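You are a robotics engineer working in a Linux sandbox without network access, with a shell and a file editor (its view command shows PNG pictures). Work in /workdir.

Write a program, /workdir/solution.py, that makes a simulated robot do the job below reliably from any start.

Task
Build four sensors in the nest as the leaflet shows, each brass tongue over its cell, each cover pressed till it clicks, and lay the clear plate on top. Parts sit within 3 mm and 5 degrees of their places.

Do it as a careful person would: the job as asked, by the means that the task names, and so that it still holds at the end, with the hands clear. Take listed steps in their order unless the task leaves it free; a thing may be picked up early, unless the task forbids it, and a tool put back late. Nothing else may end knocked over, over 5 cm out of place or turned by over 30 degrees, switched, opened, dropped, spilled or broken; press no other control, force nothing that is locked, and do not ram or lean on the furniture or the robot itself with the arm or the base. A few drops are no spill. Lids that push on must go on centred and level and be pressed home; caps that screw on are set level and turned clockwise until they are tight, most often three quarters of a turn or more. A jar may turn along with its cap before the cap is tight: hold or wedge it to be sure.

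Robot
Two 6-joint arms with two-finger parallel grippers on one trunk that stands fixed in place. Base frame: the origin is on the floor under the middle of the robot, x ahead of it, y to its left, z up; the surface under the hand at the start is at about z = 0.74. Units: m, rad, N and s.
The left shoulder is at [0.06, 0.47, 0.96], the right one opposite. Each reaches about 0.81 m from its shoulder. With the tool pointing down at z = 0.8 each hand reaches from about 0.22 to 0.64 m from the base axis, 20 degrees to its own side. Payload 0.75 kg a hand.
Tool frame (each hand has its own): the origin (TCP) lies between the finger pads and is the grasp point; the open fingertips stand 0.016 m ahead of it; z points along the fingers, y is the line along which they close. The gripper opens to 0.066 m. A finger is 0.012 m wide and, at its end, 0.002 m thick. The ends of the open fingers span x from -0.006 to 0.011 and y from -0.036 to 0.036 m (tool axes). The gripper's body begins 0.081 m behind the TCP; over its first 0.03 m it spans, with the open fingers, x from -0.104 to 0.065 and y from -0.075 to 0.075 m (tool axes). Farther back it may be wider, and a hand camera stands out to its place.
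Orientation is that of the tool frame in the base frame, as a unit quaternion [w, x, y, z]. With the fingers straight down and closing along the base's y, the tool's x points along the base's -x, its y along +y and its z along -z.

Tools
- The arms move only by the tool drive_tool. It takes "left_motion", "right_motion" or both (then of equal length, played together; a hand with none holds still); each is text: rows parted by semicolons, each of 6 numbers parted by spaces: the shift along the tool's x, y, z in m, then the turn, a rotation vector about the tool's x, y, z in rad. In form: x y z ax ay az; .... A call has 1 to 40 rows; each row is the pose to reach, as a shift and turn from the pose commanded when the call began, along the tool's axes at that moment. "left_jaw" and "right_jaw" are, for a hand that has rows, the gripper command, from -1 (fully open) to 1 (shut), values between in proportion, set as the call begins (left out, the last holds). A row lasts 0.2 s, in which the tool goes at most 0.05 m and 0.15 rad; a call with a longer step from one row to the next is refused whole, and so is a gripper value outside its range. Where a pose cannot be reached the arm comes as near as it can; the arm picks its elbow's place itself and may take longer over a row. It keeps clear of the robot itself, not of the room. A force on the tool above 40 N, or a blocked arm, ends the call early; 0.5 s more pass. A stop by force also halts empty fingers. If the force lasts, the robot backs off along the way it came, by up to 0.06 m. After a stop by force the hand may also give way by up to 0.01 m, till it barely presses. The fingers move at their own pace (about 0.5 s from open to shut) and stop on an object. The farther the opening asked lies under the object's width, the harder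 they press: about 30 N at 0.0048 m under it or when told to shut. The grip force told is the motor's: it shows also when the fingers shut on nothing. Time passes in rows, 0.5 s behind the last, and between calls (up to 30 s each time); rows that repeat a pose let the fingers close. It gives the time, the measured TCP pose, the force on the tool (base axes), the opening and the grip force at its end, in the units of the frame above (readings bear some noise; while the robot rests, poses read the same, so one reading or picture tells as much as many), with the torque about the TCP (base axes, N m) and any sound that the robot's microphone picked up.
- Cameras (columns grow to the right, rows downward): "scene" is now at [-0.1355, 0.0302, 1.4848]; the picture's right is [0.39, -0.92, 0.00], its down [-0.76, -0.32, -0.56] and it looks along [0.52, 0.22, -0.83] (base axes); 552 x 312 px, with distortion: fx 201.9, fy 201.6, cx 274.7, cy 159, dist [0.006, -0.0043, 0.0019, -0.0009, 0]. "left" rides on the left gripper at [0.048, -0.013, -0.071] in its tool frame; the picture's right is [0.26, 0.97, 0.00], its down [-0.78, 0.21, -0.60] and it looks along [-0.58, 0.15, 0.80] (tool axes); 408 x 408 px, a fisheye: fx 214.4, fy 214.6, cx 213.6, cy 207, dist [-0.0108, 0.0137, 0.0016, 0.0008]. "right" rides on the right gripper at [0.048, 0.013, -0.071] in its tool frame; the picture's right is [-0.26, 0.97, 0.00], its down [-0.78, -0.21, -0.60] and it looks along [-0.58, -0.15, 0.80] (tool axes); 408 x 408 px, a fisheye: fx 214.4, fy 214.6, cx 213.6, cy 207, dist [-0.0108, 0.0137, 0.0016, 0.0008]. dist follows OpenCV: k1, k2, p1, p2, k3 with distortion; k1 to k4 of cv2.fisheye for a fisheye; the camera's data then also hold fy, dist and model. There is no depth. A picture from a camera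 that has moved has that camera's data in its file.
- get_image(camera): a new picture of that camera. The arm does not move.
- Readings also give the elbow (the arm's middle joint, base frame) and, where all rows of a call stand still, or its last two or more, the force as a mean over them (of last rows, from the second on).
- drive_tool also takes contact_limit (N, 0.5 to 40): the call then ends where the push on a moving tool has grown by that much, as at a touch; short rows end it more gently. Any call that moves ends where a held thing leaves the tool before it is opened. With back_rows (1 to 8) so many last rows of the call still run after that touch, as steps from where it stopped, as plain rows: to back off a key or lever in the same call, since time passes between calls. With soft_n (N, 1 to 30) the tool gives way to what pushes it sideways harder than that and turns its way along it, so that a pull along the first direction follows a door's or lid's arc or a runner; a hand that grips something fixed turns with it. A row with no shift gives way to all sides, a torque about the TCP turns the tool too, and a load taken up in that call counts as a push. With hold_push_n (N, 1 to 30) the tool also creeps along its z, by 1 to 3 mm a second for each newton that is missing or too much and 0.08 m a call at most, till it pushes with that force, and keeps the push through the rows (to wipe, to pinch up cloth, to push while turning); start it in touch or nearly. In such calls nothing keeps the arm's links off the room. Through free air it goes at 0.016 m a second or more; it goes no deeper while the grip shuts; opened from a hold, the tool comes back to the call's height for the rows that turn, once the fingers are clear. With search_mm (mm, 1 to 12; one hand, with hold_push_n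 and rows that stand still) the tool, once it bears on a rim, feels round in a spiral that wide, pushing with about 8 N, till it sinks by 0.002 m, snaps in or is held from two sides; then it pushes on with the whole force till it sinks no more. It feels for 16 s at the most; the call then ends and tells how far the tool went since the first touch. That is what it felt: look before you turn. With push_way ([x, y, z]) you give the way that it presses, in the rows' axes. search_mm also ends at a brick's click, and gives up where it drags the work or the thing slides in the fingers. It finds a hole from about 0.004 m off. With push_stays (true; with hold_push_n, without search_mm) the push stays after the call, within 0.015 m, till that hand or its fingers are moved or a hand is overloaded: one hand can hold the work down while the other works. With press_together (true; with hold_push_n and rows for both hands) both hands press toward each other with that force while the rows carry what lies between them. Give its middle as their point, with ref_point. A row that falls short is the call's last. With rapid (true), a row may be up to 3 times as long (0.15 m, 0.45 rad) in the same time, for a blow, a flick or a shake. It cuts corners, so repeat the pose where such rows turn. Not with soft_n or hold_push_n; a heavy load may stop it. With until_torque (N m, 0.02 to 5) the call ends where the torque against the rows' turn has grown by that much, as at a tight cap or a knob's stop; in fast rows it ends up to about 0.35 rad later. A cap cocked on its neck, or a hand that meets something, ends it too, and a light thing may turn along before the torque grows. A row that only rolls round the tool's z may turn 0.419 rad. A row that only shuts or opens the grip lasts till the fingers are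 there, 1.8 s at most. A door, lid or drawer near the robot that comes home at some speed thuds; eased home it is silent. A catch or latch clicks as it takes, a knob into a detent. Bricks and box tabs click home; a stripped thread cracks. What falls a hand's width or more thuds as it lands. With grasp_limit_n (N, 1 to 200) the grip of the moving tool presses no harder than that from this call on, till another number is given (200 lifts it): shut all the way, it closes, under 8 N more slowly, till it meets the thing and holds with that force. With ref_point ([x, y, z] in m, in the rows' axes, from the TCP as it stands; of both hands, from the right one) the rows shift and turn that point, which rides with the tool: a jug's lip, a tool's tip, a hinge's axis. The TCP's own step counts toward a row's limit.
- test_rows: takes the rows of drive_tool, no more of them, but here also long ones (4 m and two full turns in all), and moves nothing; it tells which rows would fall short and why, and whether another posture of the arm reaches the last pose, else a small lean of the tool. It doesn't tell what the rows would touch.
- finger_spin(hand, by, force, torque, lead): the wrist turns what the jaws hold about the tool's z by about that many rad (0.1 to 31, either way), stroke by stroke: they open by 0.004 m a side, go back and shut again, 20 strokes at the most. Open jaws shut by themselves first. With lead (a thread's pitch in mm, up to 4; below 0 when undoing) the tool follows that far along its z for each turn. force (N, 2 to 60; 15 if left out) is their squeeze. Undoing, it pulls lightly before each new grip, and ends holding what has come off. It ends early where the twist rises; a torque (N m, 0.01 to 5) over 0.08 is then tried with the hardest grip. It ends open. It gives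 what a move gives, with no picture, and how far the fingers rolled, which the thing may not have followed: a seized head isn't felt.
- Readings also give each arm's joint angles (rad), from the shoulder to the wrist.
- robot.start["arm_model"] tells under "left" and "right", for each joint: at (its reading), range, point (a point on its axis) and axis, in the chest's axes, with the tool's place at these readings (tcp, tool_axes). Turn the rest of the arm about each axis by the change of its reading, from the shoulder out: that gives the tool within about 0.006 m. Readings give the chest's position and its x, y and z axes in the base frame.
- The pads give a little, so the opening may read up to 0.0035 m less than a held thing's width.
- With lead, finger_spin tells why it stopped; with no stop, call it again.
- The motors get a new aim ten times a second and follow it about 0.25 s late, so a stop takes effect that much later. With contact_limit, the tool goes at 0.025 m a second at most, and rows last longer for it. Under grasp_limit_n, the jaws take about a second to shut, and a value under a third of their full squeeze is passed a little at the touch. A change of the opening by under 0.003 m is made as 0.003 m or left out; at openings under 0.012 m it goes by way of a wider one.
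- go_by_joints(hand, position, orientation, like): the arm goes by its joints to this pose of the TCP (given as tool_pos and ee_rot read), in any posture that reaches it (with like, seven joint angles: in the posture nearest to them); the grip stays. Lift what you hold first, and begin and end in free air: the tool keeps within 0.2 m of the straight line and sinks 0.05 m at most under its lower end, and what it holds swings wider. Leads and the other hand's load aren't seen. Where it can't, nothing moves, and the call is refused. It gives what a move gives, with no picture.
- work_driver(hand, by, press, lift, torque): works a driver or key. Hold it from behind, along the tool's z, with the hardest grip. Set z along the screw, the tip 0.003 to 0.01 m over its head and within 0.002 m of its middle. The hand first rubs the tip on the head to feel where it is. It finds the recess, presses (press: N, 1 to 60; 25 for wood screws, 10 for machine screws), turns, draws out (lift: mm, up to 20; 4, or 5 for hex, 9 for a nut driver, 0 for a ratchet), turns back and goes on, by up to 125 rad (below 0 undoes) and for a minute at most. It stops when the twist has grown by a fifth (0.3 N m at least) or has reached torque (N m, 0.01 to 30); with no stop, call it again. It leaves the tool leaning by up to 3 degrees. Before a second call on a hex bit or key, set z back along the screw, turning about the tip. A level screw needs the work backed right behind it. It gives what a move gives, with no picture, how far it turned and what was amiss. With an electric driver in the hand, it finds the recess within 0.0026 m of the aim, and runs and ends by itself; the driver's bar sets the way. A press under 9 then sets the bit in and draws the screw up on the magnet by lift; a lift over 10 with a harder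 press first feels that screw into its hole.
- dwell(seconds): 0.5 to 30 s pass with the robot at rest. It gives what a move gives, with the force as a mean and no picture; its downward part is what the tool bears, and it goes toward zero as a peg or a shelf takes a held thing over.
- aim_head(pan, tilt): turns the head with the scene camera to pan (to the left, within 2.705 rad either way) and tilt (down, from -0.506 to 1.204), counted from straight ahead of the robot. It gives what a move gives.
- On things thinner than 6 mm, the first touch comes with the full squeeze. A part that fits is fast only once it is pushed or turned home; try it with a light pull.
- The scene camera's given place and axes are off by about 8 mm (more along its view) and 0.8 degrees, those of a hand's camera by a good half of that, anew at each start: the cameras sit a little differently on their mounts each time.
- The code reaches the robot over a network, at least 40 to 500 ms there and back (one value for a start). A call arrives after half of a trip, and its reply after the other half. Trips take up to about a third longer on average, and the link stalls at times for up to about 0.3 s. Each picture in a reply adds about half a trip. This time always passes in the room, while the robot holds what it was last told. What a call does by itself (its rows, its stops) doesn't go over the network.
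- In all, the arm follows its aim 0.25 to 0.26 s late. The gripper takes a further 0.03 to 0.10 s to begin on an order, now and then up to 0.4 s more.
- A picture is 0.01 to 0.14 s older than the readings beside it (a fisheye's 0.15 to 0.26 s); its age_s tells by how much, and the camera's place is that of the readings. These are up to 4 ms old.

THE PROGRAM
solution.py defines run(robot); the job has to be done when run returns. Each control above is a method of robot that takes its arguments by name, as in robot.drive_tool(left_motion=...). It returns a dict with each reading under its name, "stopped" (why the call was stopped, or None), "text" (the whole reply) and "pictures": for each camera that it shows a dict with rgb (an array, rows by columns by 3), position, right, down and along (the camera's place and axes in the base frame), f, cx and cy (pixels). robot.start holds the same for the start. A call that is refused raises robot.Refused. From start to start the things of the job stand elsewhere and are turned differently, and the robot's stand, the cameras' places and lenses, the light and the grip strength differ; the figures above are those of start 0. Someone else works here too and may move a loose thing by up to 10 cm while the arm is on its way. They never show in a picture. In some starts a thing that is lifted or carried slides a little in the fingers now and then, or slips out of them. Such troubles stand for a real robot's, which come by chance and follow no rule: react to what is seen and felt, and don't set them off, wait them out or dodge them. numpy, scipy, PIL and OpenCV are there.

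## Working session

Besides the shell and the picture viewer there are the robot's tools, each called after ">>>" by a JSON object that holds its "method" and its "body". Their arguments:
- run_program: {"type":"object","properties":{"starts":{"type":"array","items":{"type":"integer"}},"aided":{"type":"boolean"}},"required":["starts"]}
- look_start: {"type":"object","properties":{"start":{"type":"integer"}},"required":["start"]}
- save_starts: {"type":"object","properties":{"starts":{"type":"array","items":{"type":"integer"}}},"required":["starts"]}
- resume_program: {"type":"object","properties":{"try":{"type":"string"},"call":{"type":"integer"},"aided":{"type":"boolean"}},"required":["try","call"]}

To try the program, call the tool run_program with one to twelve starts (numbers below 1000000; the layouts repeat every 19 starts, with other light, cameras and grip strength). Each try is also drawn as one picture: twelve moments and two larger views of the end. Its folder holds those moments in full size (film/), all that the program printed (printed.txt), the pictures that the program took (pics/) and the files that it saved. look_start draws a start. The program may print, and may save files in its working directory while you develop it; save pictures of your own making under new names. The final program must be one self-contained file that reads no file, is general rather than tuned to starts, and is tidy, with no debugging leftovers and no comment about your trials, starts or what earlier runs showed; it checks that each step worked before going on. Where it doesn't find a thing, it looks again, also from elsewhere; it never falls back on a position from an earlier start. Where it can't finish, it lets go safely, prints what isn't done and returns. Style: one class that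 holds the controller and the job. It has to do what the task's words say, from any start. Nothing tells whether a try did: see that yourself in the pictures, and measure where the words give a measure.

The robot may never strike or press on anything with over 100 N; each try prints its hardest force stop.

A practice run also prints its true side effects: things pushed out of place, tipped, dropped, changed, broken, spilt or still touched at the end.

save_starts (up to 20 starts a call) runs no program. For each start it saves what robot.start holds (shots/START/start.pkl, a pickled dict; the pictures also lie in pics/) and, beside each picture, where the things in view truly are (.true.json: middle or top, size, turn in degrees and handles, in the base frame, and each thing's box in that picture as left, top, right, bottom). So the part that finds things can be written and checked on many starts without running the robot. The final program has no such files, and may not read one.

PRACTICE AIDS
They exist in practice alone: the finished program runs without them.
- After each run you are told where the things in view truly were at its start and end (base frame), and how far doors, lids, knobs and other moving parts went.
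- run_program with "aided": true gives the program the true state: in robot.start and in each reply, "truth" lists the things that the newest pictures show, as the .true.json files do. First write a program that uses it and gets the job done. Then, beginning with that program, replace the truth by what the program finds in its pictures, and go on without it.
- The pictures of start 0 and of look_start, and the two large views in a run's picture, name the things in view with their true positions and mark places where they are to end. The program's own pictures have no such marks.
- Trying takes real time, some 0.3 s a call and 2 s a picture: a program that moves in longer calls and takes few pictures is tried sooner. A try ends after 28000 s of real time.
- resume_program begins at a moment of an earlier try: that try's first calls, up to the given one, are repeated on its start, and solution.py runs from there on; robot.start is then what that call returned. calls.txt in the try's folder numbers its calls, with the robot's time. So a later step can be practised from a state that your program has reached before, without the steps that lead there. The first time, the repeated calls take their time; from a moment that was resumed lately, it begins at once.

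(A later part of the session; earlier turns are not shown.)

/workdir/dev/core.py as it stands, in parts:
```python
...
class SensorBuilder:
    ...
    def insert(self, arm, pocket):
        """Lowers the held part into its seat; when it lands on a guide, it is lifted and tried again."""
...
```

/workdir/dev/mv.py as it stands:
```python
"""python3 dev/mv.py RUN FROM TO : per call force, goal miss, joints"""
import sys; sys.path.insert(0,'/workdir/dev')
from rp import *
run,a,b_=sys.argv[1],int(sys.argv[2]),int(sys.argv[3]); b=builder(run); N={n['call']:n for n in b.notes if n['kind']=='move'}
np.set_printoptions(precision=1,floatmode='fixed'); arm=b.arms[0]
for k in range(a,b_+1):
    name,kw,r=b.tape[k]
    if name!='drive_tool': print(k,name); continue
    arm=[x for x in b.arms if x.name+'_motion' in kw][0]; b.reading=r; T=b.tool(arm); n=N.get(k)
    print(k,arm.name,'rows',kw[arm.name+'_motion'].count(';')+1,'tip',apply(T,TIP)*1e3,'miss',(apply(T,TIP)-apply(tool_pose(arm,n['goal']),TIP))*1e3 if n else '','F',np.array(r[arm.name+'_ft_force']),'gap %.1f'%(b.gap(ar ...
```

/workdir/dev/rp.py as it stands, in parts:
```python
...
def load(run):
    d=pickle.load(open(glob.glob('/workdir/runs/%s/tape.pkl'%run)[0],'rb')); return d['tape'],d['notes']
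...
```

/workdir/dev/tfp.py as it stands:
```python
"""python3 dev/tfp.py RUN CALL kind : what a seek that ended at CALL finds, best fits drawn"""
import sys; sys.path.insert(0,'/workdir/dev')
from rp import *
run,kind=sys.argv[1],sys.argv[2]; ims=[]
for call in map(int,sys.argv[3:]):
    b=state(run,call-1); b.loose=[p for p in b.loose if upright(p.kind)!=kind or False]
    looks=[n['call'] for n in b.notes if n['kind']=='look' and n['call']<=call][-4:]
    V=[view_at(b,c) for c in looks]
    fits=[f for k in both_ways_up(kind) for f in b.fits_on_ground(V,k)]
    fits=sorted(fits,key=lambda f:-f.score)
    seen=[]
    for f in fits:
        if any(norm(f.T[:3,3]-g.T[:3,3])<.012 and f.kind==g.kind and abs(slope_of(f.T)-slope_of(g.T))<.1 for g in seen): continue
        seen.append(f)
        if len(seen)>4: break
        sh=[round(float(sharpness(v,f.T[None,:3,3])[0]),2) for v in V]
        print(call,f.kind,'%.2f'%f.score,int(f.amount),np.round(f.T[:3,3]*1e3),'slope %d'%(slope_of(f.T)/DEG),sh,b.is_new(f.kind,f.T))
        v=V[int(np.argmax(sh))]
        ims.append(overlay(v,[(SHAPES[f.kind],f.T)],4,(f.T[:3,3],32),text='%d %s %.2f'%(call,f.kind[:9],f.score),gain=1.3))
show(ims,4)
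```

>>> {"method": "run_program", "body": {"starts": [106,102,98,99,113,115,116,122,119,120], "aided": true}}

```text
start 106: the program ran to its end; ended at 1535 s after 756 calls; force stops 0; side effects: none; picture: runs/043_start106/film.png
truly, at the start (base frame, m): sensor nest middle [0.445, 0.018, 0.779], turned -3.0 degrees; sensor shell middle [0.346, 0.196, 0.763], turned -107.0 degrees; button cell middle [0.436, -0.14, 0.761], turned -90.0 degrees; radio module middle [0.309, -0.257, 0.755], turned -79.0 degrees; sensor shell middle [0.354, 0.35, 0.763], turned -91.0 degrees; button cell middle [0.436, -0.198, 0.761], turned -90.0 degrees; radio module middle [0.445, -0.367, 0.755], turned 73.0 degrees; sensor shell middle [0.463, 0.225, 0.763], turned 169.0 degrees; button cell middle [0.436, -0.256, 0.761], turned -90.0 degrees; radio module middle [0.309, -0.19, 0.755], turned -178.0 degrees; sensor shell middle [0.422, 0.441, 0.762], turned 86.0 degrees; button cell middle [0.436, -0.314, 0.761], turned -90.0 degrees; radio module middle [0.362, -0.251, 0.755], turned -13.0 degrees; weight plate middle [0.569, 0.306, 0.776], turned -90.0 degrees; snap cover middle [0.511, -0.169, 0.757], turned -90.0 degrees; snap cover middle [0.511, -0.279, 0.757], turned -90.0 degrees
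truly, at the end (base frame, m): sensor nest middle [0.445, 0.018, 0.779], turned -3.0 degrees; sensor shell middle [0.49, -0.037, 0.777], turned 177.0 degrees; sensor shell middle [0.401, 0.074, 0.777], turned -3.0 degrees; sensor shell middle [0.495, 0.069, 0.777], turned -3.0 degrees; sensor shell middle [0.395, -0.033, 0.777], turned 177.0 degrees; weight plate middle [0.444, 0.019, 0.803], turned 177.0 degrees; snap cover middle [0.396, -0.013, 0.779], turned 177.0 degrees; snap cover middle [0.4, 0.054, 0.779], turned -2.0 degrees; snap cover middle [0.494, 0.049, 0.779], turned 177.0 degrees; snap cover middle [0.491, -0.017, 0.779], turned 177.0 degrees
Setback: the module is not where it was.
Four sensors are built and the plate lies on top.
real 1506 s cpu 372

start 102: the program ran to its end; ended at 1449 s after 742 calls; force stops 0; side effects: none; picture: runs/043_start102/film.png
truly, at the start (base frame, m): sensor nest middle [0.445, 0.029, 0.779], turned 14.0 degrees; sensor shell middle [0.364, 0.247, 0.763], turned -95.0 degrees; button cell middle [0.44, -0.132, 0.761], turned -91.0 degrees; radio module middle [0.291, -0.162, 0.749], turned -88.0 degrees; sensor shell middle [0.344, 0.349, 0.763], turned 99.0 degrees; button cell middle [0.439, -0.19, 0.761], turned -91.0 degrees; radio module middle [0.317, -0.226, 0.755], turned 112.0 degrees; sensor shell middle [0.467, 0.313, 0.763], turned -66.0 degrees; button cell middle [0.439, -0.248, 0.761], turned -91.0 degrees; radio module middle [0.39, -0.336, 0.755], turned 93.0 degrees; sensor shell middle [0.474, 0.454, 0.76], turned 63.0 degrees; button cell middle [0.438, -0.306, 0.761], turned -91.0 degrees; radio module middle [0.298, -0.292, 0.755], turned -49.0 degrees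; weight plate middle [0.579, 0.312, 0.776], turned -91.0 degrees; snap cover middle [0.51, -0.13, 0.757], turned 24.0 degrees; snap cover middle [0.514, -0.273, 0.757], turned -91.0 degrees
truly, at the end (base frame, m): sensor nest middle [0.445, 0.029, 0.779], turned 14.0 degrees; sensor shell middle [0.412, -0.034, 0.777], turned -166.0 degrees; sensor shell middle [0.477, 0.092, 0.777], turned 14.0 degrees; sensor shell middle [0.386, 0.069, 0.777], turned 14.0 degrees; sensor shell middle [0.504, -0.011, 0.777], turned -166.0 degrees; weight plate middle [0.444, 0.029, 0.803], turned -166.0 degrees; snap cover middle [0.407, -0.014, 0.779], turned 14.0 degrees; snap cover middle [0.499, 0.009, 0.779], turned 15.0 degrees; snap cover middle [0.482, 0.073, 0.779], turned -166.0 degrees; snap cover middle [0.391, 0.049, 0.779], turned -166.0 degrees
Setback: the fingers were held up.
Setback: the module needs another grip.
Four sensors are built and the plate lies on top.
real 1270 s cpu 202

start 98: the program ran to its end; ended at 1532 s after 786 calls; force stops 0; side effects: none; picture: runs/043_start98/film.png
truly, at the start (base frame, m): sensor nest middle [0.465, 0.04, 0.779], turned -90.0 degrees; sensor shell middle [0.331, 0.251, 0.763], turned -94.0 degrees; button cell middle [0.44, -0.135, 0.761], turned -90.0 degrees; sensor shell middle [0.333, 0.35, 0.763], turned -171.0 degrees; button cell middle [0.44, -0.193, 0.761], turned -90.0 degrees; radio module middle [0.298, 0.097, 0.755], turned 138.0 degrees; sensor shell middle [0.465, 0.246, 0.763], turned -88.0 degrees; button cell middle [0.44, -0.251, 0.761], turned -90.0 degrees; radio module middle [0.342, -0.358, 0.755], turned -9.0 degrees; sensor shell middle [0.465,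 0.357, 0.763], turned -85.0 degrees; button cell middle [0.44, -0.309, 0.761], turned -90.0 degrees; radio module middle [0.469, -0.368, 0.75], turned 23.0 degrees; weight plate middle [0.575, 0.31, 0.776], turned -90.0 degrees; snap cover middle [0.313, -0.031, 0.757], turned 176.0 degrees; snap cover middle [0.515, -0.275, 0.757], turned -90.0 degrees; snap cover middle [0.61, -0.129, 0.757], turned 108.0 degrees
truly, at the end (base frame, m): sensor nest middle [0.465, 0.04, 0.779], turned -90.0 degrees; sensor shell middle [0.411, -0.008, 0.777], turned 90.0 degrees; sensor shell middle [0.411, 0.087, 0.777], turned 90.0 degrees; sensor shell middle [0.518, -0.008, 0.777], turned -90.0 degrees; sensor shell middle [0.518, 0.086, 0.777], turned -90.0 degrees; weight plate middle [0.465, 0.04, 0.803], turned 90.0 degrees; snap cover middle [0.432, 0.087, 0.779], turned 90.0 degrees; snap cover middle [0.432, -0.008, 0.779], turned -90.0 degrees; snap cover middle [0.497, 0.086, 0.779], turned 90.0 degrees; snap cover middle [0.497, -0.008, 0.779], turned -90.0 degrees
Four sensors are built and the plate lies on top.
real 1355 s cpu 232

start 99: the program ran to its end; ended at 1530 s after 748 calls; force stops 0; side effects: none; picture: runs/043_start99/film.png
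truly, at the start (base frame, m): sensor nest middle [0.463, 0.036, 0.779], turned -90.0 degrees; sensor shell middle [0.306, -0.06, 0.768], turned -93.0 degrees; button cell middle [0.439, -0.139, 0.761], turned -90.0 degrees; radio module middle [0.591, -0.018, 0.755], turned -79.0 degrees; sensor shell middle [0.318, 0.333, 0.763], turned -177.0 degrees; button cell middle [0.44, -0.197, 0.761], turned -90.0 degrees; radio module middle [0.612, -0.169, 0.755], turned -13.0 degrees; sensor shell middle [0.462, 0.242, 0.763], turned -88.0 degrees; button cell middle [0.44, -0.255, 0.761], turned -90.0 degrees; radio module middle [0.312, -0.275, 0.755], turned 79.0 degrees; sensor shell middle [0.447, 0.453, 0.759], turned 69.0 degrees; button cell middle [0.441, -0.313, 0.761], turned -90.0 degrees; radio module middle [0.37, -0.271, 0.755], turned -169.0 degrees; weight plate middle [0.571, 0.307, 0.776], turned -90.0 degrees; snap cover middle [0.515, -0.168, 0.757], turned -90.0 degrees; snap cover middle [0.516, -0.278, 0.757], turned -90.0 degrees
truly, at the end (base frame, m): sensor nest middle [0.463, 0.036, 0.779], turned -90.0 degrees; sensor shell middle [0.517, -0.01, 0.777], turned -89.0 degrees; sensor shell middle [0.41, 0.084, 0.777], turned 90.0 degrees; sensor shell middle [0.516, 0.084, 0.777], turned -90.0 degrees; sensor shell middle [0.411, -0.011, 0.777], turned 90.0 degrees; weight plate middle [0.462, 0.037, 0.803], turned 91.0 degrees; snap cover middle [0.431, -0.011, 0.779], turned -90.0 degrees; snap cover middle [0.496, -0.01, 0.779], turned 91.0 degrees; snap cover middle [0.496, 0.084, 0.779], turned 91.0 degrees; snap cover middle [0.43, 0.084, 0.779], turned -89.0 degrees
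Four sensors are built and the plate lies on top.
real 1328 s cpu 216

start 113: the program ran to its end; ended at 1783 s after 797 calls; force stops 0; side effects: none; picture: runs/043_start113/film.png
truly, at the start (base frame, m): sensor nest middle [0.438, -0.066, 0.779], turned 95.0 degrees; sensor shell middle [0.36, 0.144, 0.763], turned -94.0 degrees; button cell middle [0.44, -0.235, 0.761], turned -90.0 degrees; radio module middle [0.3, -0.114, 0.755], turned -21.0 degrees; sensor shell middle [0.376, 0.365, 0.753], turned 6.0 degrees; button cell middle [0.44, -0.293, 0.761], turned -90.0 degrees; radio module middle [0.367, -0.427, 0.755], turned -86.0 degrees; sensor shell middle [0.46, 0.147, 0.763], turned 75.0 degrees; button cell middle [0.44, -0.351, 0.761], turned -90.0 degrees; radio module middle [0.532, -0.245, 0.755], turned 112.0 degrees; sensor shell middle [0.465, 0.257, 0.763], turned -85.0 degrees; button cell middle [0.44, -0.409, 0.761], turned -90.0 degrees; radio module middle [0.313, -0.284, 0.755], turned 88.0 degrees; weight plate middle [0.575, 0.21, 0.776], turned -90.0 degrees; snap cover middle [0.601, -0.169, 0.757], turned -94.0 degrees; snap cover middle [0.515, -0.375, 0.757], turned -90.0 degrees
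truly, at the end (base frame, m): sensor nest middle [0.438, -0.066, 0.779], turned 95.0 degrees; sensor shell middle [0.388, -0.118, 0.777], turned 95.0 degrees; sensor shell middle [0.494, -0.109, 0.777], turned -85.0 degrees; sensor shell middle [0.38, -0.024, 0.777], turned 95.0 degrees; sensor shell middle [0.486, -0.015, 0.777], turned -85.0 degrees; weight plate middle [0.438, -0.065, 0.803], turned -85.0 degrees; snap cover middle [0.474, -0.111, 0.779], turned -85.0 degrees; snap cover middle [0.466, -0.017, 0.779], turned 94.0 degrees; snap cover middle [0.4, -0.022, 0.779], turned -85.0 degrees; snap cover middle [0.408, -0.116, 0.779], turned -85.0 degrees
Setback: the grip on the shell missed.
Setback: the upturned shell needs another grip.
Setback: the upturned shell needs another grip.
Four sensors are built and the plate lies on top.
real 1557 s cpu 328

start 115: the program ran to its end; ended at 1951 s after 863 calls; force stops 0; side effects: none; picture: runs/043_start115/film.png
truly, at the start (base frame, m): sensor nest middle [0.471, 0.002, 0.779], turned 175.0 degrees; sensor shell middle [0.341, 0.287, 0.763], turned -95.0 degrees; button cell middle [0.444, -0.118, 0.761], turned -90.0 degrees; radio module middle [0.303, -0.206, 0.758], turned -179.0 degrees; sensor shell middle [0.34, 0.397, 0.763], turned -148.0 degrees; button cell middle [0.444, -0.176, 0.761], turned -90.0 degrees; radio module middle [0.305, 0.085, 0.755], turned -52.0 degrees; sensor shell middle [0.375, 0.168, 0.763], turned -173.0 degrees; button cell middle [0.444, -0.234, 0.761], turned -90.0 degrees; radio module middle [0.319, -0.275, 0.755], turned 99.0 degrees; sensor shell middle [0.459, 0.276, 0.763], turned -80.0 degrees; button cell middle [0.443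, -0.292, 0.761], turned -90.0 degrees; radio module middle [0.429, -0.376, 0.744], turned 95.0 degrees; weight plate middle [0.581, 0.327, 0.776], turned -90.0 degrees; snap cover middle [0.496, -0.209, 0.757], turned -105.0 degrees; snap cover middle [0.521, -0.353, 0.753], turned -180.0 degrees
truly, at the end (base frame, m): sensor nest middle [0.47, 0.002, 0.779], turned 175.0 degrees; sensor shell middle [0.42, -0.047, 0.777], turned 175.0 degrees; sensor shell middle [0.514, -0.054, 0.777], turned 176.0 degrees; sensor shell middle [0.522, 0.052, 0.777], turned -4.0 degrees; sensor shell middle [0.428, 0.058, 0.777], turned -4.0 degrees; weight plate middle [0.471, 0.003, 0.803], turned 175.0 degrees; snap cover middle [0.422, -0.027, 0.779], turned -4.0 degrees; snap cover middle [0.52, 0.031, 0.779], turned 175.0 degrees; snap cover middle [0.427, 0.038, 0.779], turned 176.0 degrees; snap cover middle [0.515, -0.034, 0.779], turned 176.0 degrees
Setback: the fingers were held up.
Four sensors are built and the plate lies on top.
real 1511 s cpu 276

start 116: the program ran to its end; ended at 1403 s after 736 calls; force stops 0; side effects: none; picture: runs/043_start116/film.png
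truly, at the start (base frame, m): sensor nest middle [0.423, -0.016, 0.779], turned -90.0 degrees; sensor shell middle [0.313, 0.193, 0.763], turned -104.0 degrees; button cell middle [0.398, -0.191, 0.761], turned -90.0 degrees; radio module middle [0.327, -0.318, 0.755], turned -123.0 degrees; sensor shell middle [0.323, 0.336, 0.763], turned -108.0 degrees; button cell middle [0.398, -0.249, 0.761], turned -90.0 degrees; radio module middle [0.369, -0.421, 0.755], turned 46.0 degrees; sensor shell middle [0.419, 0.179, 0.763], turned 157.0 degrees; button cell middle [0.398, -0.307, 0.761], turned -90.0 degrees; radio module middle [0.282, -0.005, 0.755], turned 93.0 degrees; sensor shell middle [0.422, 0.301, 0.763], turned -85.0 degrees; button cell middle [0.398, -0.365, 0.761], turned -90.0 degrees; radio module middle [0.278, -0.374, 0.755], turned 152.0 degrees; weight plate middle [0.532, 0.255, 0.776], turned -90.0 degrees; snap cover middle [0.473, -0.22, 0.757], turned -90.0 degrees; snap cover middle [0.473, -0.33, 0.757], turned -90.0 degrees
truly, at the end (base frame, m): sensor nest middle [0.422, -0.016, 0.779], turned -90.0 degrees; sensor shell middle [0.369, -0.063, 0.777], turned 90.0 degrees; sensor shell middle [0.476, -0.063, 0.777], turned -90.0 degrees; sensor shell middle [0.368, 0.03, 0.777], turned 90.0 degrees; sensor shell middle [0.475, 0.032, 0.777], turned -90.0 degrees; weight plate middle [0.422, -0.015, 0.803], turned 90.0 degrees; snap cover middle [0.389, 0.031, 0.779], turned -91.0 degrees; snap cover middle [0.389, -0.063, 0.779], turned -90.0 degrees; snap cover middle [0.455, -0.063, 0.779], turned -90.0 degrees; snap cover middle [0.455, 0.032, 0.779], turned 91.0 degrees
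Setback: the module is not where it was.
Setback: the cover does not sit right.
Four sensors are built and the plate lies on top.
real 1273 s cpu 202

start 122: the program ran to its end; ended at 1649 s after 819 calls; force stops 0; side effects: none; picture: runs/043_start122/film.png
truly, at the start (base frame, m): sensor nest middle [0.515, -0.01, 0.779], turned -90.0 degrees; sensor shell middle [0.41, 0.194, 0.763], turned -94.0 degrees; button cell middle [0.49, -0.185, 0.761], turned -90.0 degrees; radio module middle [0.647, -0.101, 0.755], turned -23.0 degrees; sensor shell middle [0.42, 0.304, 0.763], turned 7.0 degrees; button cell middle [0.49, -0.243, 0.761], turned -90.0 degrees; radio module middle [0.433, -0.264, 0.755], turned -4.0 degrees; sensor shell middle [0.515, 0.196, 0.763], turned -88.0 degrees; button cell middle [0.49, -0.301, 0.761], turned -90.0 degrees; radio module middle [0.404, -0.418, 0.749], turned 32.0 degrees; sensor shell middle [0.515, 0.307, 0.763], turned -85.0 degrees; button cell middle [0.49, -0.359, 0.761], turned -90.0 degrees; radio module middle [0.362, -0.296, 0.755], turned 155.0 degrees; weight plate middle [0.625, 0.26, 0.776], turned -90.0 degrees; snap cover middle [0.505, -0.419, 0.754], turned 3.0 degrees; snap cover middle [0.544, -0.337, 0.757], turned -110.0 degrees
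truly, at the end (base frame, m): sensor nest middle [0.485, -0.007, 0.778], turned -88.0 degrees; sensor shell middle [0.43, 0.039, 0.776], turned 92.0 degrees; sensor shell middle [0.433, -0.055, 0.776], turned 92.0 degrees; sensor shell middle [0.539, -0.053, 0.776], turned -88.0 degrees; sensor shell middle [0.537, 0.042, 0.776], turned -88.0 degrees; weight plate middle [0.484, -0.006, 0.802], turned -88.0 degrees; snap cover middle [0.45, 0.04, 0.779], turned -88.0 degrees; snap cover middle [0.454, -0.055, 0.779], turned -89.0 degrees; snap cover middle [0.518, -0.054, 0.779], turned -88.0 degrees; snap cover middle [0.516, 0.041, 0.779], turned -89.0 degrees
Four sensors are built and the plate lies on top.
real 1376 s cpu 222

start 119: the program ran to its end; ended at 1230 s after 646 calls; force stops 0; side effects: none; picture: runs/043_start119/film.png
truly, at the start (base frame, m): sensor nest middle [0.458, 0.002, 0.779], turned -88.0 degrees; sensor shell middle [0.346, 0.201, 0.763], turned -92.0 degrees; button cell middle [0.44, -0.174, 0.761], turned -88.0 degrees; radio module middle [0.314, -0.336, 0.755], turned 8.0 degrees; sensor shell middle [0.34, 0.322, 0.763], turned 39.0 degrees; button cell middle [0.443, -0.232, 0.761], turned -88.0 degrees; radio module middle [0.578, -0.162, 0.755], turned -129.0 degrees; sensor shell middle [0.451, 0.207, 0.763], turned -86.0 degrees; button cell middle [0.445, -0.29, 0.761], turned -88.0 degrees; radio module middle [0.393, -0.339, 0.755], turned -164.0 degrees; sensor shell middle [0.457, 0.337, 0.763], turned -177.0 degrees; button cell middle [0.448, -0.348, 0.761], turned -88.0 degrees; radio module middle [0.309, -0.224, 0.755], turned 105.0 degrees; weight plate middle [0.557, 0.276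, 0.776], turned -88.0 degrees; snap cover middle [0.319, -0.031, 0.757], turned -122.0 degrees; snap cover middle [0.521, -0.311, 0.757], turned -88.0 degrees
truly, at the end (base frame, m): sensor nest middle [0.458, 0.002, 0.779], turned -88.0 degrees; sensor shell middle [0.407, -0.048, 0.777], turned 92.0 degrees; sensor shell middle [0.514, -0.042, 0.777], turned -87.0 degrees; sensor shell middle [0.509, 0.052, 0.777], turned -88.0 degrees; sensor shell middle [0.403, 0.047, 0.777], turned 92.0 degrees; weight plate middle [0.458, 0.003, 0.803], turned 92.0 degrees; snap cover middle [0.423, 0.048, 0.779], turned -88.0 degrees; snap cover middle [0.427, -0.047, 0.779], turned -88.0 degrees; snap cover middle [0.489, 0.051, 0.779], turned -87.0 degrees; snap cover middle [0.494, -0.043, 0.779], turned 93.0 degrees
Setback: the shell is not where it was.
Setback: the cell is not where it was.
Setback: the cover is not where it was.
Four sensors are built and the plate lies on top.
real 1183 s cpu 202

start 120: the program ran to its end; ended at 1680 s after 867 calls; force stops 0; side effects: none; picture: runs/043_start120/film.png
truly, at the start (base frame, m): sensor nest middle [0.515, 0.04, 0.779], turned -90.0 degrees; sensor shell middle [0.396, 0.238, 0.763], turned -72.0 degrees; button cell middle [0.49, -0.135, 0.761], turned -90.0 degrees; radio module middle [0.349, -0.316, 0.755], turned -38.0 degrees; sensor shell middle [0.376, 0.434, 0.766], turned -170.0 degrees; button cell middle [0.49, -0.193, 0.761], turned -90.0 degrees; radio module middle [0.355, 0.13, 0.755], turned 7.0 degrees; sensor shell middle [0.515, 0.246, 0.763], turned -88.0 degrees; button cell middle [0.49, -0.251, 0.761], turned -90.0 degrees; radio module middle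 [0.378, -0.209, 0.755], turned -115.0 degrees; sensor shell middle [0.515, 0.406, 0.763], turned -137.0 degrees; button cell middle [0.49, -0.309, 0.761], turned -90.0 degrees; radio module middle [0.441, -0.291, 0.755], turned 31.0 degrees; weight plate middle [0.625, 0.31, 0.776], turned -90.0 degrees; snap cover middle [0.555, -0.134, 0.757], turned -54.0 degrees; snap cover middle [0.565, -0.275, 0.757], turned -90.0 degrees
truly, at the end (base frame, m): sensor nest middle [0.495, 0.048, 0.779], turned -99.0 degrees; sensor shell middle [0.435, 0.01, 0.777], turned 81.0 degrees; sensor shell middle [0.541, -0.007, 0.777], turned -99.0 degrees; sensor shell middle [0.555, 0.086, 0.777], turned -99.0 degrees; sensor shell middle [0.449, 0.103, 0.777], turned 81.0 degrees; weight plate middle [0.495, 0.049, 0.803], turned -99.0 degrees; snap cover middle [0.535, 0.089, 0.779], turned -100.0 degrees; snap cover middle [0.456, 0.007, 0.779], turned 81.0 degrees; snap cover middle [0.47, 0.1, 0.779], turned 80.0 degrees; snap cover middle [0.521, -0.004, 0.779], turned -99.0 degrees
Setback: the cell is not where it was.
Four sensors are built and the plate lies on top.
real 1387 s cpu 204
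```

```bash
cd /workdir && cp -r src tmp/src_043; grep -E "PLAN|MISHAP|SEEK|RESURVEY|TURNOVER|TURNED|CRASH|HELDUP" runs/043_start113/log.txt | cut -c1-170 | head -40; echo; grep -E "PLAN|MISHAP|SEEK|RESURVEY|TURNOVER|TURNED|CRASH|HELDUP" runs/043_start115/log.txt | cut -c1-170 | head -60
```

```text
  53 PLAN shell 2 left    lean 5 cost 0.6 [482.3 139.4 748.9] slope 1
  80 PLAN shell 0 left    lean -19 cost 0.9 [447.6 253.6 747.7] slope 1
 126 PLAN shell 3 left    lean -29 cost 1.3 [341.0 143.5 747.7] slope 0
 165 PLAN shell 1 left relay   lean -4 cost 7.5 [380.2 340.6 745.8] slope 24
 165 SEEK shell [380.2 340.6 745.8]
 183 SEEK shell [367.1 374.0 734.3]
 192 PLAN shell 1 left relay  narrow lean -4 cost 6.3 [375.5 361.2 736.5] slope 1
 211 PLAN shell 1 right    lean -19 cost 0.9 [347.8 111.3 748.7] slope 0
 228 MISHAP the grip on the shell missed gaps [65.7 65.4]
 228 SEEK shell [349.4 111.2 750.4]
 239 PLAN upturned_shell None left    lean -34 cost 4.2 [348.2 112.9 747.7] slope 0
 242 MISHAP the upturned shell needs another grip gaps [44.1 65.4]
 242 PLAN upturned_shell None left    lean -29 cost 5.8 [348.3 113.3 740.7] slope 0
 242 SEEK shell [348.3 113.3 740.7]
 251 PLAN upturned_shell None left    lean -34 cost 5.3 [348.2 112.6 747.7] slope 0
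 254 MISHAP the upturned shell needs another grip gaps [44.1 65.4]
 254 PLAN upturned_shell None left relay   lean -9 cost 9.3 [347.9 113.5 740.6] slope 0
 254 SEEK shell [347.9 113.5 740.6]
 263 PLAN upturned_shell None right    lean -34 cost 6.4 [348.2 112.6 747.7] slope 0
 275 HELDUP n=3 [-0.1  1.2  3.5 -0.2  1.4  3.7]
 279 TURNOVER shell [ 386.7 -370.4  812.8] tool z [-30.6  91.5 -26.3]
 286 SEEK upturned shell [ 378.2 -336.7  796.5]
 296 TURNED [([389.0, -117.0, 777.0], 0), ([367.0, -378.0, 758.0], 170), ([380.0, -23.0, 777.0], 0), ([487.0, -15.0, 777.0], 0)]
 296 PLAN upturned_shell None right    lean -34 cost 5.7 [ 388.5 -378.6  747.7] slope 0
 307 TURNOVER shell [ 353.3 -239.6  812.8] tool z [ 30.6 -91.5 -26.3]
 313 SEEK upturned shell [ 360.4 -269.5  795.7]
 322 TURNED [([389.0, -117.0, 777.0], 0), ([367.0, -222.0, 763.0], 0), ([380.0, -23.0, 777.0], 0), ([487.0, -15.0, 777.0], 0)]
 322 PLAN shell 1 right    lean -4 cost 0.3 [ 347.7 -231.6  750.1] slope 1
 347 PLAN cell 0 right    lean -19 cost 0.3 [ 439.9 -239.7  756.3] slope 0
 378 PLAN module 0 right    lean -9 cost 0.2 [ 312.5 -280.3  748.4] slope 0
 404 PLAN cover 0 right    lean -9 cost 0.4 [ 515.3 -379.3  747.7] slope 0
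 445 PLAN cell 3 right    lean -9 cost 0.0 [ 439.6 -355.2  755.3] slope 0
 479 PLAN cell 2 right    lean -4 cost 0.0 [ 439.0 -413.1  757.0] slope 0
 505 PLAN cell 1 right    lean -4 cost 0.0 [ 439.9 -299.3  754.5] slope 0
 531 PLAN module 3 right    lean -9 cost 0.0 [ 306.0 -120.6  746.9] slope 0
 560 PLAN module 1 right    lean -9 cost 0.0 [ 529.3 -242.1  747.7] slope 0
 589 PLAN module 2 right    lean -14 cost 0.2 [ 366.3 -438.4  747.7] slope 0
 631 PLAN cover 3 right    lean -4 cost 0.2 [ 586.0 -381.2  747.7] slope 0
 672 PLAN cover 1 right    lean -19 cost 0.6 [ 602.4 -173.7  747.7] slope 0
 717 PLAN cover 2 right    lean -29 cost 1.1 [602.0 -69.2 747.7] slope 0

  53 PLAN shell 0 left    lean -4 cost 0.5 [446.2 279.9 749.5] slope 0
  78 PLAN shell 2 left    lean -14 cost 0.6 [327.4 294.1 750.1] slope 0
 103 PLAN shell 1 left    lean -19 cost 0.8 [380.0 193.3 749.1] slope 0
 132 PLAN shell 3 left relay   lean -24 cost 7.2 [332.8 419.0 749.2] slope 0
 153 PLAN shell 3 right    lean -24 cost 1.0 [ 370.3 -141.1  750.1] slope 0
 180 PLAN cell 0 right    lean -19 cost 0.5 [ 456.6 -229.2  757.8] slope 0
 213 PLAN module 0 left    lean 5 cost 0.2 [318.5  83.4 749.6] slope 0
 254 PLAN cover 0 right    lean -29 cost 1.1 [ 397.8 -303.6  749.1] slope 1
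 312 PLAN cell 2 right    lean -9 cost 0.1 [ 456.0 -170.5  759.3] slope 0
 341 PLAN cell 3 right    lean -34 cost 0.9 [ 456.5 -286.9  759.1] slope 0
 370 PLAN cell 1 right    lean -39 cost 1.5 [ 455.7 -113.6  757.2] slope 0
 400 PLAN module 2 right    lean -9 cost 0.1 [ 330.3 -262.9  751.1] slope 0
 429 PLAN module 3 right    lean -24 cost 0.5 [ 442.4 -364.3  738.6] slope 0
 471 PLAN module 1 right relay   lean -44 cost 8.3 [ 314.9 -202.6  750.4] slope 57
 471 SEEK module [ 314.9 -202.6  750.4]
 479 PLAN module 1 right relay   lean -29 cost 7.5 [ 314.4 -203.3  746.1] slope 52
 488 HELDUP n=3 [1.6 2.8 3.8 1.8 2.8 4.7]
 490 MISHAP the fingers were held up gaps [65.8 24.8]
 490 PLAN module 1 right relay   lean -29 cost 8.5 [ 317.0 -204.2  747.5] slope 52
 490 SEEK module [ 317.0 -204.2  747.5]
 499 PLAN upturned_module None right relay   lean -9 cost 9.9 [ 281.9 -192.2  734.5] slope 0
 517 PLAN upturned_module None right    lean -39 cost 5.9 [ 381.1 -240.9  750.1] slope 0
 517 SEEK module [ 381.1 -240.9  750.1]
 526 PLAN upturned_module None right    lean -39 cost 5.9 [ 380.8 -241.7  750.0] slope 0
 538 TURNOVER module [ 367.5 -149.5  801.9] tool z [ 72.0 -60.4 -34.2]
 544 SEEK upturned module [ 381.4 -161.0  799.7]
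 553 TURNED [([356.0, -144.0, 755.0], 0), ([435.0, 38.0, 779.0], 0), ([414.0, -26.0, 779.0], 0), ([507.0, -35.0, 779.0], 0)]
 553 PLAN upturned_module None right    lean -39 cost 5.9 [ 362.3 -133.5  750.4] slope 0
 565 TURNOVER module [ 377.2 -214.0  801.9] tool z [ 16.3 -92.5 -34.2]
 571 SEEK upturned module [ 381.1 -231.5  799.0]
 580 TURNED [([365.0, -218.0, 755.0], 180), ([435.0, 38.0, 779.0], 0), ([414.0, -26.0, 779.0], 0), ([507.0, -35.0, 779.0], 0)]
 580 PLAN upturned_module None right    lean -34 cost 6.0 [ 376.2 -206.1  749.1] slope 0
 591 TURNOVER module [ 398.3 -294.3  800.5] tool z [-48.3  83.7 -25.9]
 597 SEEK upturned module [ 391.4 -279.0  797.8]
 607 TURNED [([387.0, -301.0, 755.0], 0), ([435.0, 38.0, 779.0], 0), ([414.0, -26.0, 779.0], 0), ([507.0, -35.0, 779.0], 0)]
 607 PLAN module 1 right relay   lean -9 cost 5.9 [ 404.4 -303.9  749.1] slope 0
 625 PLAN module 1 left    lean -29 cost 1.0 [ 369.9 -119.9  750.1] slope 0
 665 PLAN cover 2 right    lean -9 cost 0.3 [ 509.3 -204.3  749.1] slope 1
 712 PLAN cover 3 right    lean -24 cost 0.8 [ 604.2 -251.5  749.6] slope 1
 756 PLAN cover 1 right relay   lean -4 cost 7.8 [ 536.5 -344.7  746.4] slope 25
 756 SEEK cover [ 536.5 -344.7  746.4]
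 765 PLAN cover 1 right relay   lean -9 cost 8.2 [ 535.9 -344.0  747.0] slope 29
 785 PLAN cover 1 left    lean -29 cost 1.3 [ 380.4 -129.7  750.1] slope 0
 831 PLAN plate 0 left    lean -19 cost 0.5 [587.6 333.5 756.8] slope 0
```

```bash
cd /workdir && cat dev/sum.py | head -30; grep -n "cover does not sit" -B25 -A12 runs/043_start116/log.txt | grep -vE " nest | shell [0-9]" | cut -c1-190
```

```text
"""python3 dev/sum.py PREFIX : one line per run + true errors of the seated parts (aided runs)"""
import sys,os,re,collections; sys.path.insert(0,'/workdir/dev')
from rp import *
for d in sorted(glob.glob('/workdir/runs/%s*'%sys.argv[1])):
    run=os.path.basename(d); P=open(d+'/printed.txt').read().splitlines(); calls=open(d+'/calls.txt').read().splitlines()[-1].split()[:2]
    sb=collections.Counter(l[9:50] for l in P if l.startswith('Setback'))
    print(run,'L%d'%(int(run.split('start')[1])%19),calls,'DONE' if any(l.startswith('Four') for l in P) else 'FAILED',dict(sb))
    if os.path.exists(d+'/log.txt'):
        L=[l.split() for l in open(d+'/log.txt')]; last={}
        for w in L:
            if w[1]=='LAID' and 'TRUE' in w: last[w[2],w[3]]=(w[w.index('TRUE')+2],int(w[-1]))
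        bad={k:v for k,v in last.items() if v[1]>2 and k[0]!='cover'}
        C=collections.Counter(w[1] for w in L); print('     ',{k:C[k] for k in('SEEK','RESURVEY','HELDUP','TURNOVER','NESTAT') if C[k]},'relays',sum('relay' in w for w in L if w[1]=='PLAN'),'tight',sum('narrow-tight' in w for w in L),'tilted at end',bad or '')
369- 630 PRESS True
370- 630 PLAN cover 3 right    lean -19 cost 0.6 [ 541.8 -336.2  749.2] slope 0
371- 634 relocate cover 0.72 [ 0.5  1.2 -0.9 15.7  0.8 -3.5]
372- 636 relocate cover 0.71 [ 0.4 -0.1  0.6  1.6 -3.2  2.6]
373- 637 home n=1 [ 0.2 -1.7  1.1  0.2 -1.5  1.1]
374- 641 home n=4 [ 0.4  0.5 -0.3  0.4  0.6 -0.3]
375- 646 held cover 0.69 154 [-0.5 -0.4  1.4  1.9  5.3  2.9] gap 33.1 tip [15.5  0.4  3.9]
378- 648 held cover 0.71 154 [ 0.1  0.1  0.2  4.2 -3.0  0.3] gap 33.1 tip [15.4  0.3  3.7]
381- 650 home n=2 [-0.1 -0.0  0.6 -0.1 -0.0  0.7]
382- 652 held cover 0.70 154 [ 0.0  0.0  0.0  3.7 -2.7  0.8] gap 33.1 tip [15.4  0.3  3.6]
385- 652 DOWN? cover True xy [0.3 0.5] z [1.0 1.1 0.7 1.4]  perch 0.0
387- 656 LAID cover 3 views 1 score 0.67 excess 1.80 [ -0.4  -0.4  -0.8  24.0 -14.2 -92.6] 
389- 659 LAID cover 3 views 2 score 0.59 excess 1.83 [ -0.6  -0.3  -0.5  23.3 -13.9 -98.4] 
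391- 661 LAID cover 3 views 3 score 0.56 excess 1.87 [ -0.7  -0.5  -0.5   3.0 -13.0 -96.1] 
393- 663 LAID cover 3 views 4 score 0.54 excess 1.87 [ -0.7  -0.4  -0.3   8.3 -13.9 -98.3] 
394: 663 MISHAP the cover does not sit right gaps [65.8 66.0]
395- 663 PLAN cover 3 left    lean 5 cost 0.5 [456.3  26.7 773.9] slope 0
396- 666 relocate cover 0.56 [ 2.1 -1.2  0.4 -5.6 15.6  0.0]
397- 668 relocate cover 0.58 [-0.2  0.0  0.4 -2.2  3.6 -2.5]
398- 669 home n=1 [-1.7  1.4  0.4 -1.7  1.5  0.2]
399- 672 home n=3 [-0.2 -0.4  0.6 -0.2 -0.4  0.7]
400- 677 held cover 0.53 157 [  0.0   0.1   0.5 -14.7  -2.7   3.1] gap 33.1 tip [-16.3  -0.1   4.5]
403- 679 held cover 0.54 157 [-0.1  0.1  0.0  5.3  7.2  3.7] gap 33.1 tip [-16.2  -0.1   4.4]
406- 682 home n=3 [-0.8  0.3 -0.2 -0.8  0.3 -0.8]
```

```bash
cd /workdir && awk '$1>=165 && $1<=256' runs/043_start113/log.txt | cut -c1-190; cat > dev/ttruth.py <<'EOF'
"""python3 dev/ttruth.py RUN kind A B : changes of the truth for a kind between calls"""
import sys; sys.path.insert(0,'/workdir/dev')
from rp import *
tape,_=load(sys.argv[1]); last=set()
for k in range(int(sys.argv[3]),int(sys.argv[4])+1):
    T=tape[k][2].get('truth')
    if T:
        now={(tuple(int(round(x*1e3)) for x in t['centre']),int(t['yaw']),int(t['tilt'])) for t in T if sys.argv[2] in t['name']}
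        if now-last: print(k,sorted(now-last))
        last|=now
EOF
python3 dev/ttruth.py 043_start113 shell 160 260
```

```text
 165 nest 0.42 900 [ 0.0  0.2 -0.5  2.7 -1.4 -0.4]
 165 LAID shell 3 views 1 score 0.49 excess 0.27 [-0.7 -0.1 -0.4  1.5  1.8 -2.8] TRUE z 0.0..24.0 tilt 0
 165 shell 3 0.50 293 [-0.6 -0.1 -3.2]
 165 PLAN shell 1 left relay   lean -4 cost 7.5 [380.2 340.6 745.8] slope 24
 165 SEEK shell [380.2 340.6 745.8]
 174 FOUND upturned shell [380.4 342.0 734.2] yaw 5 slope 1
 176 relocate upturned shell 0.39 [  1.7   1.0  -3.4   4.8 -21.4  -7.5]
 181 home n=3 [-0.6  1.4  0.9]
 183 SEEK shell [367.1 374.0 734.3]
 192 FOUND shell [375.5 361.2 736.5] yaw 0 slope 1
 192 PLAN shell 1 left relay  narrow lean -4 cost 6.3 [375.5 361.2 736.5] slope 1
 195 relocate shell 0.51 [  0.5   0.4   0.9   2.9 -19.1  -2.2]
 197 relocate shell 0.44 [ 0.1  0.1  0.3  1.5 -0.9  0.8]
 198 home n=1 [-0.5  0.4  0.7 -0.5  0.4  0.7]
 201 home n=3 [-0.2  0.9  0.5 -0.2  0.9  0.6]
 207 held shell 0.39 330 [  0.6   0.1   0.5   3.8  -2.1 -10.9] gap 33.1 tip [-22.6  -0.3   2.9]
 211 PLAN shell 1 right    lean -19 cost 0.9 [347.8 111.3 748.7] slope 0
 217 relocate shell 0.55 [ 0.2 -0.1  1.6 -2.7  0.1  5.5]
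 219 relocate shell 0.54 [ 0.2 -0.1  0.1 -1.1  5.6 -0.5]
 220 home n=1 [0.1 0.9 2.5 0.1 0.9 2.6]
 224 home n=4 [1.6 1.9 6.0 1.6 1.8 6.6]
 228 MISHAP the grip on the shell missed gaps [65.7 65.4]
 228 SEEK shell [349.4 111.2 750.4]
 239 FOUND upturned shell [348.2 112.9 740.2] yaw -79 slope 0
 239 PLAN upturned_shell None left    lean -34 cost 4.2 [348.2 112.9 747.7] slope 0
 242 relocate upturned shell 0.41 [-0.4  0.3 -7.0  6.8 -6.1 -6.2]
 242 MISHAP the upturned shell needs another grip gaps [44.1 65.4]
 242 PLAN upturned_shell None left    lean -29 cost 5.8 [348.3 113.3 740.7] slope 0
 242 SEEK shell [348.3 113.3 740.7]
 251 FOUND upturned shell [348.2 112.6 740.1] yaw -79 slope 0
 251 PLAN upturned_shell None left    lean -34 cost 5.3 [348.2 112.6 747.7] slope 0
 254 relocate upturned shell 0.41 [-1.0 -0.1 -7.2  7.1  2.2 -0.2]
 254 MISHAP the upturned shell needs another grip gaps [44.1 65.4]
 254 PLAN upturned_shell None left relay   lean -9 cost 9.3 [347.9 113.5 740.6] slope 0
 254 SEEK shell [347.9 113.5 740.6]
160 [((376, 367, 753), 6, 23), ((380, -23, 777), 95, 0), ((389, -117, 779), 95, 1), ((487, -15, 777), -85, 0)]
162 [((389, -117, 777), 95, 0)]
181 [((376, 367, 752), 6, 22), ((380, -23, 776), 95, 0), ((389, -117, 776), 95, 0), ((487, -15, 776), -85, 0)]
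182 [((373, 383, 752), 0, 0)]
183 [((373, 384, 752), 0, 0)]
202 [((374, 384, 752), -1, 0)]
203 [((374, 383, 769), -1, 1)]
204 [((373, 383, 838), -1, 0)]
205 [((367, 116, 837), -80, 0)]
206 [((367, 116, 784), -81, 0)]
208 [((366, 118, 762), -80, 0)]
209 [((366, 118, 763), -80, 0)]
225 [((368, 119, 763), -79, 0)]
```

```bash
cd /workdir && python3 dev/mv.py 043_start113 216 228 | cut -c1-220; python3 dev/tfp.py 043_start113 shell 174 239 251
```

```text
216 right rows 3 tip [350.6  83.1 806.1] miss [-1.9  0.2  0.4] F [1.5 1.5 4.2] gap 44.1 q [1.00 0.94 0.91 0.27 1.04 2.30] str 0.567 
217 get_image
218 right rows 6 tip [350.4  93.2 767.5] miss [-0.2 -1.4 -0.9] F [ -9.3 -15.3   3.2] gap 44.1 q [1.01 1.04 0.84 0.27 1.02 2.30] str 0.575 
219 get_image
220 right rows 4 tip [350.6  95.2 765.1] miss [-0.1 -0.4  0.3] F [-5.1 -7.9  3.0] gap 44.1 q [1.01 1.05 0.83 0.28 1.01 2.30] str 0.576 
221 right rows 6 tip [348.6  93.2 754.9] miss [-2.0 -1.8 -3.0] F [ -9.6 -14.6   1.7] gap 44.1 q [1.02 1.07 0.83 0.28 1.01 2.29] str 0.576 
222 right rows 2 tip [349.5  95.3 755.7] miss [-2.1 -0.3 -2.2] F [-0.4 -0.7  1.1] gap 44.1 q [1.02 1.07 0.83 0.28 1.00 2.29] str 0.576 
223 right rows 2 tip [350.4  94.2 751.9] miss [-1.7 -0.9 -4.8] F [4.8 6.3 0.9] gap 44.1 q [1.02 1.07 0.84 0.28 0.98 2.29] str 0.575 
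224 right rows 3 tip [352.1  96.2 760.9] miss [-0.1  1.0  1.6] F [10.7 17.6 -5.5] gap 44.1 q [1.02 1.05 0.84 0.27 0.99 2.29] str 0.575 
225 right rows 4 tip [351.8  96.5 760.9] miss  F [ 8.6 12.6  0.9] gap 27.4 q [1.02 1.05 0.84 0.27 0.99 2.30] str 0.575 
226 right rows 4 tip [351.1  96.9 761.4] miss  F [ 5.7  7.8 -3.8] gap 44.5 q [1.02 1.05 0.84 0.28 0.99 2.29] str 0.575 
227 right rows 6 tip [350.5  95.6 774.0] miss [-1.7  0.4 -1.3] F [ 0.4 -0.7 -5.9] gap 44.5 q [1.02 1.04 0.81 0.27 1.04 2.31] str 0.577 
228 right rows 4 tip [352.0  90.7 796.2] miss [0.6 0.1 0.1] F [11.1 17.0 -3.2] gap 65.4 q [1.01 0.99 0.84 0.27 1.06 2.31] str 0.574 
174 upturned shell 0.50 358 [380. 342. 734.] slope 1 [0.98, 0.99, 0.98, 0.81] True
174 shell 0.42 633 [381. 342. 746.] slope 23 [1.1, 1.11, 1.1, 0.87] True
174 shell 0.29 625 [381. 344. 747.] slope 1 [1.11, 1.12, 1.11, 0.88] True
174 upturned shell 0.22 65 [622. 178. 735.] slope 0 [0.21, 0.19, 0.0, 0.0] True
239 upturned shell 0.48 360 [348. 113. 740.] slope 0 [1.06, 1.06, 1.03, 0.86] True
239 upturned shell 0.47 345 [347. 112. 740.] slope 6 [1.06, 1.06, 1.03, 0.86] True
239 shell 0.45 614 [349. 113. 748.] slope 0 [1.15, 1.14, 1.11, 0.91] True
239 upturned shell 0.42 38 [320. -39. 743.] slope 20 [0.54, 0.0, 0.0, 0.0] False
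251 upturned shell 0.49 355 [348. 113. 740.] slope 0 [1.04, 1.04, 1.04, 0.84] True
251 upturned shell 0.47 341 [347. 112. 740.] slope 6 [1.03, 1.04, 1.03, 0.84] True
251 shell 0.46 608 [349. 113. 748.] slope 0 [1.12, 1.12, 1.12, 0.89] True
251 upturned shell 0.46 33 [317. -35. 755.] slope 36 [0.56, 0.0, 0.0, 0.0] False
```

View /workdir/tmp/m.png

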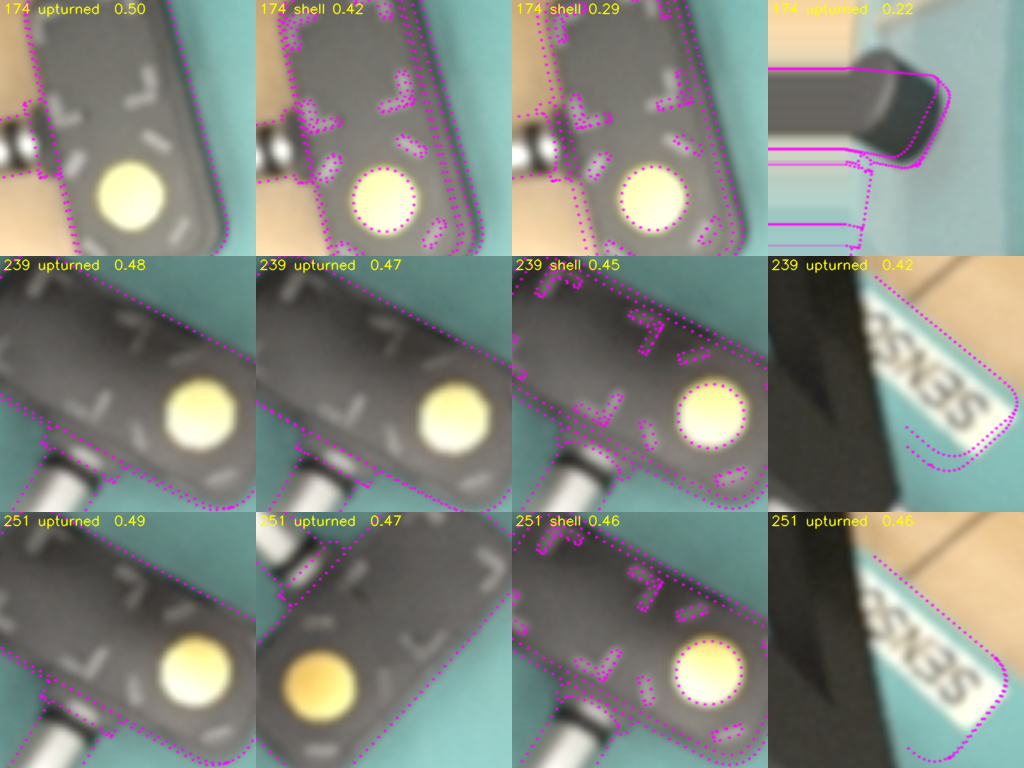

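```bash
cd /workdir && sed -n 95,183p src/b_shape.py
```

```text
NEST_HEIGHT, NEST_HALF = 14 * MM, np.array([119.7, 84.3]) * MM
PIN_X, PIN_HEIGHT = 103 * MM, 42 * MM
POCKETS = [flat(x * 47.5 * MM, y * 33.4 * MM, 0, (1 - y) * np.pi / 2) for x, y in ((-1, 1), (1, 1), (-1, -1), (1, -1))]
ARROW = np.array([[3.9, 24.5], [3.9, 36.2], [9.3, 36.2], [0, 48.4], [-9.3, 36.2], [-3.9, 36.2], [-3.9, 24.5]])
ARROW_MIDDLE = np.array([0, 35.9 * MM, 0])
LEDGE, FLOOR, CELL_X, MODULE_X = 7.0, 9.7, -17.7, 15.15
VENT = mark(circle(1.9, sides=10), 12, tint=DARK)


def nest_shape():
    slab = prism(oblong(*np.outer(NEST_HALF, (-1, 1)).ravel() / MM), -14, 0, crease=1.0, spacing=3.0)
    slab.rim, slab.crease = (weight * (slab.at[:, 2] > -0.1 * MM) for weight in (slab.rim, slab.crease))
    pieces = [slab] + [prism(circle(3.9, side * PIN_X / MM, 12), 0, 40.5, rim=0.5) for side in (-1, 1)]
    for pocket in POCKETS:
        pieces += [mark(ARROW, 0, pocket, tint=RED)] + brackets(37.7, 18.55, 2.4, 14, 0, 5, pocket, 0.5)
    return joined(pieces)


def shell_shape(stem_weight=1):
    pieces = [prism(oblong(-36.35, 36.35, -17.05, 17.05, 7.8), 0, LEDGE, crease=0.3),
              prism(oblong(-33.6, 33.6, -14.8, 14.8, 5.3), LEDGE, FLOOR, rim=0.3),
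              mark(circle(7.15, CELL_X), FLOOR, tint=SHINY), prism(oblong(-8.9, 8.9, 17, 21.4), 1, 6.7, rim=0.3)]
    pieces += [prism(oblong(13.1, 15.1, -3.1, 3.1), FLOOR, FLOOR + 3, flat(CELL_X * MM, 0, 0, angle * DEG), rim=0.5)
               for angle in (45, 135, 225, 315)]
    pieces += brackets(12.15, 11.05, 1.7, 5.7, FLOOR, FLOOR + 3, pose((MODULE_X * MM, 0, 0)), 0.5)
    stem = pose((0, 18.6 * MM, 6 * MM)) @ about(0, 0.347 - np.pi / 2)
    pieces += [prism(circle(radius, sides=12), z0, z1, stem, rim=rim * stem_weight, crease=0)
               for radius, z0, z1, rim in ((6.75, 2, 22.7, 0.7), (6.35, 22.7, 30, 0.3), (3.5, 30, 40.7, 0.7))]
    return joined(pieces)


def cell_shape():
    disc = prism(circle(12.15), 0, 5, crease=1.0)
    disc.rim *= np.where(disc.at[:, 2] > 0.1 * MM, 1.0, 0.3)
    return joined([disc])


def module_shape():
    board = prism(oblong(-13.25, 13.25, -11.7, 11.7), 3.5, 5.1, crease=0)
    foot = prism(oblong(-11, 11, -10, 10), 0, 3.5, rim=0.1)
    tongue = prism(oblong(-28.1, -8, -3.05, 3.05), 5.4, 6, crease=0, tint=GOLD)
    return joined([board, foot, prism(oblong(-0.8, 9.1, -7, 7), 5.1, 7.65), tongue])


def cover_shape():
    return joined([prism(oblong(-36.55, 36.55, -17.2, 17.2, 7.7), 0, 12, crease=0.7), VENT])


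def plate_shape():
    sheet = prism(oblong(-114, 114, -39.9, 39.9), 0, 12, crease=1.0, spacing=4.0)
    holes = [mark(circle(5.1, side * PIN_X / MM, 12), 12, rim=1.0) for side in (-1, 1)]
    return joined([sheet, prism(circle(14.7), 12, 34.7, rim=2.0, crease=0.15)] + holes)


TIP = np.array([3.1 * MM, 0, 16 * MM])


@lru_cache(64)
def finger_shape(gap):
    """Both fingers, in tool axes."""
    pieces = []
    for side in (1, -1):
        half = gap / MM / 2
        rings = [np.array([[x1, side * (half + outer), z], [x0, side * (half + outer), z],
                           [x0, side * (half + inner), z], [x1, side * (half + inner), z]])[::side]
                 for x0, x1, inner, outer, z in ((-23.3, 19.8, 5.7, 28.1, -44), (-1.7, 7.9, 0.15, 1.9, 15.75))]
        finger = loft(rings, crease=0, tint=DARK, spacing=1.5)
        finger.rim *= finger.at[:, 2] > -40 * MM
        root = prism(oblong(-27, 27, *sorted((side * (half + 3.5), side * (half + 31.5)))), -81, -45, rim=0, spacing=5)
        pieces += [finger, root]
    return joined(pieces)


def upright(kind):
    """The kind of a part, whichever way up it lies."""
    return kind.removeprefix("upturned ")


SHAPES = dict(nest=nest_shape(), shell=shell_shape(), cell=cell_shape(), module=module_shape(),
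              cover=cover_shape(), plate=plate_shape())

# A part that has fallen on its face counts as a kind of its own; these are the poses in which they rest.
UPTURNS = dict(shell=pose((0, 0, 15 * MM)) @ about(0, 10 * DEG) @ DOWN, module=pose((0, 0, 7.65 * MM)) @ DOWN)
SHAPES["upturned shell"] = moved(shell_shape(stem_weight=2), UPTURNS["shell"])
SHAPES["upturned module"] = moved(SHAPES["module"], UPTURNS["module"])
GRIPPER_BODY = joined([prism(oblong(*across), *along, spacing=5) for across, along in (
    ((-38, 42, -68, 68), (-115, -78)), ((38, 64, -26, 26), (-88, -63)), ((-106, -38, -44, 44), (-137, -96)))])
BODY_IN_VIEW = prism(oblong(-200, -60, -150, 150), -50, -42, spacing=100)
```

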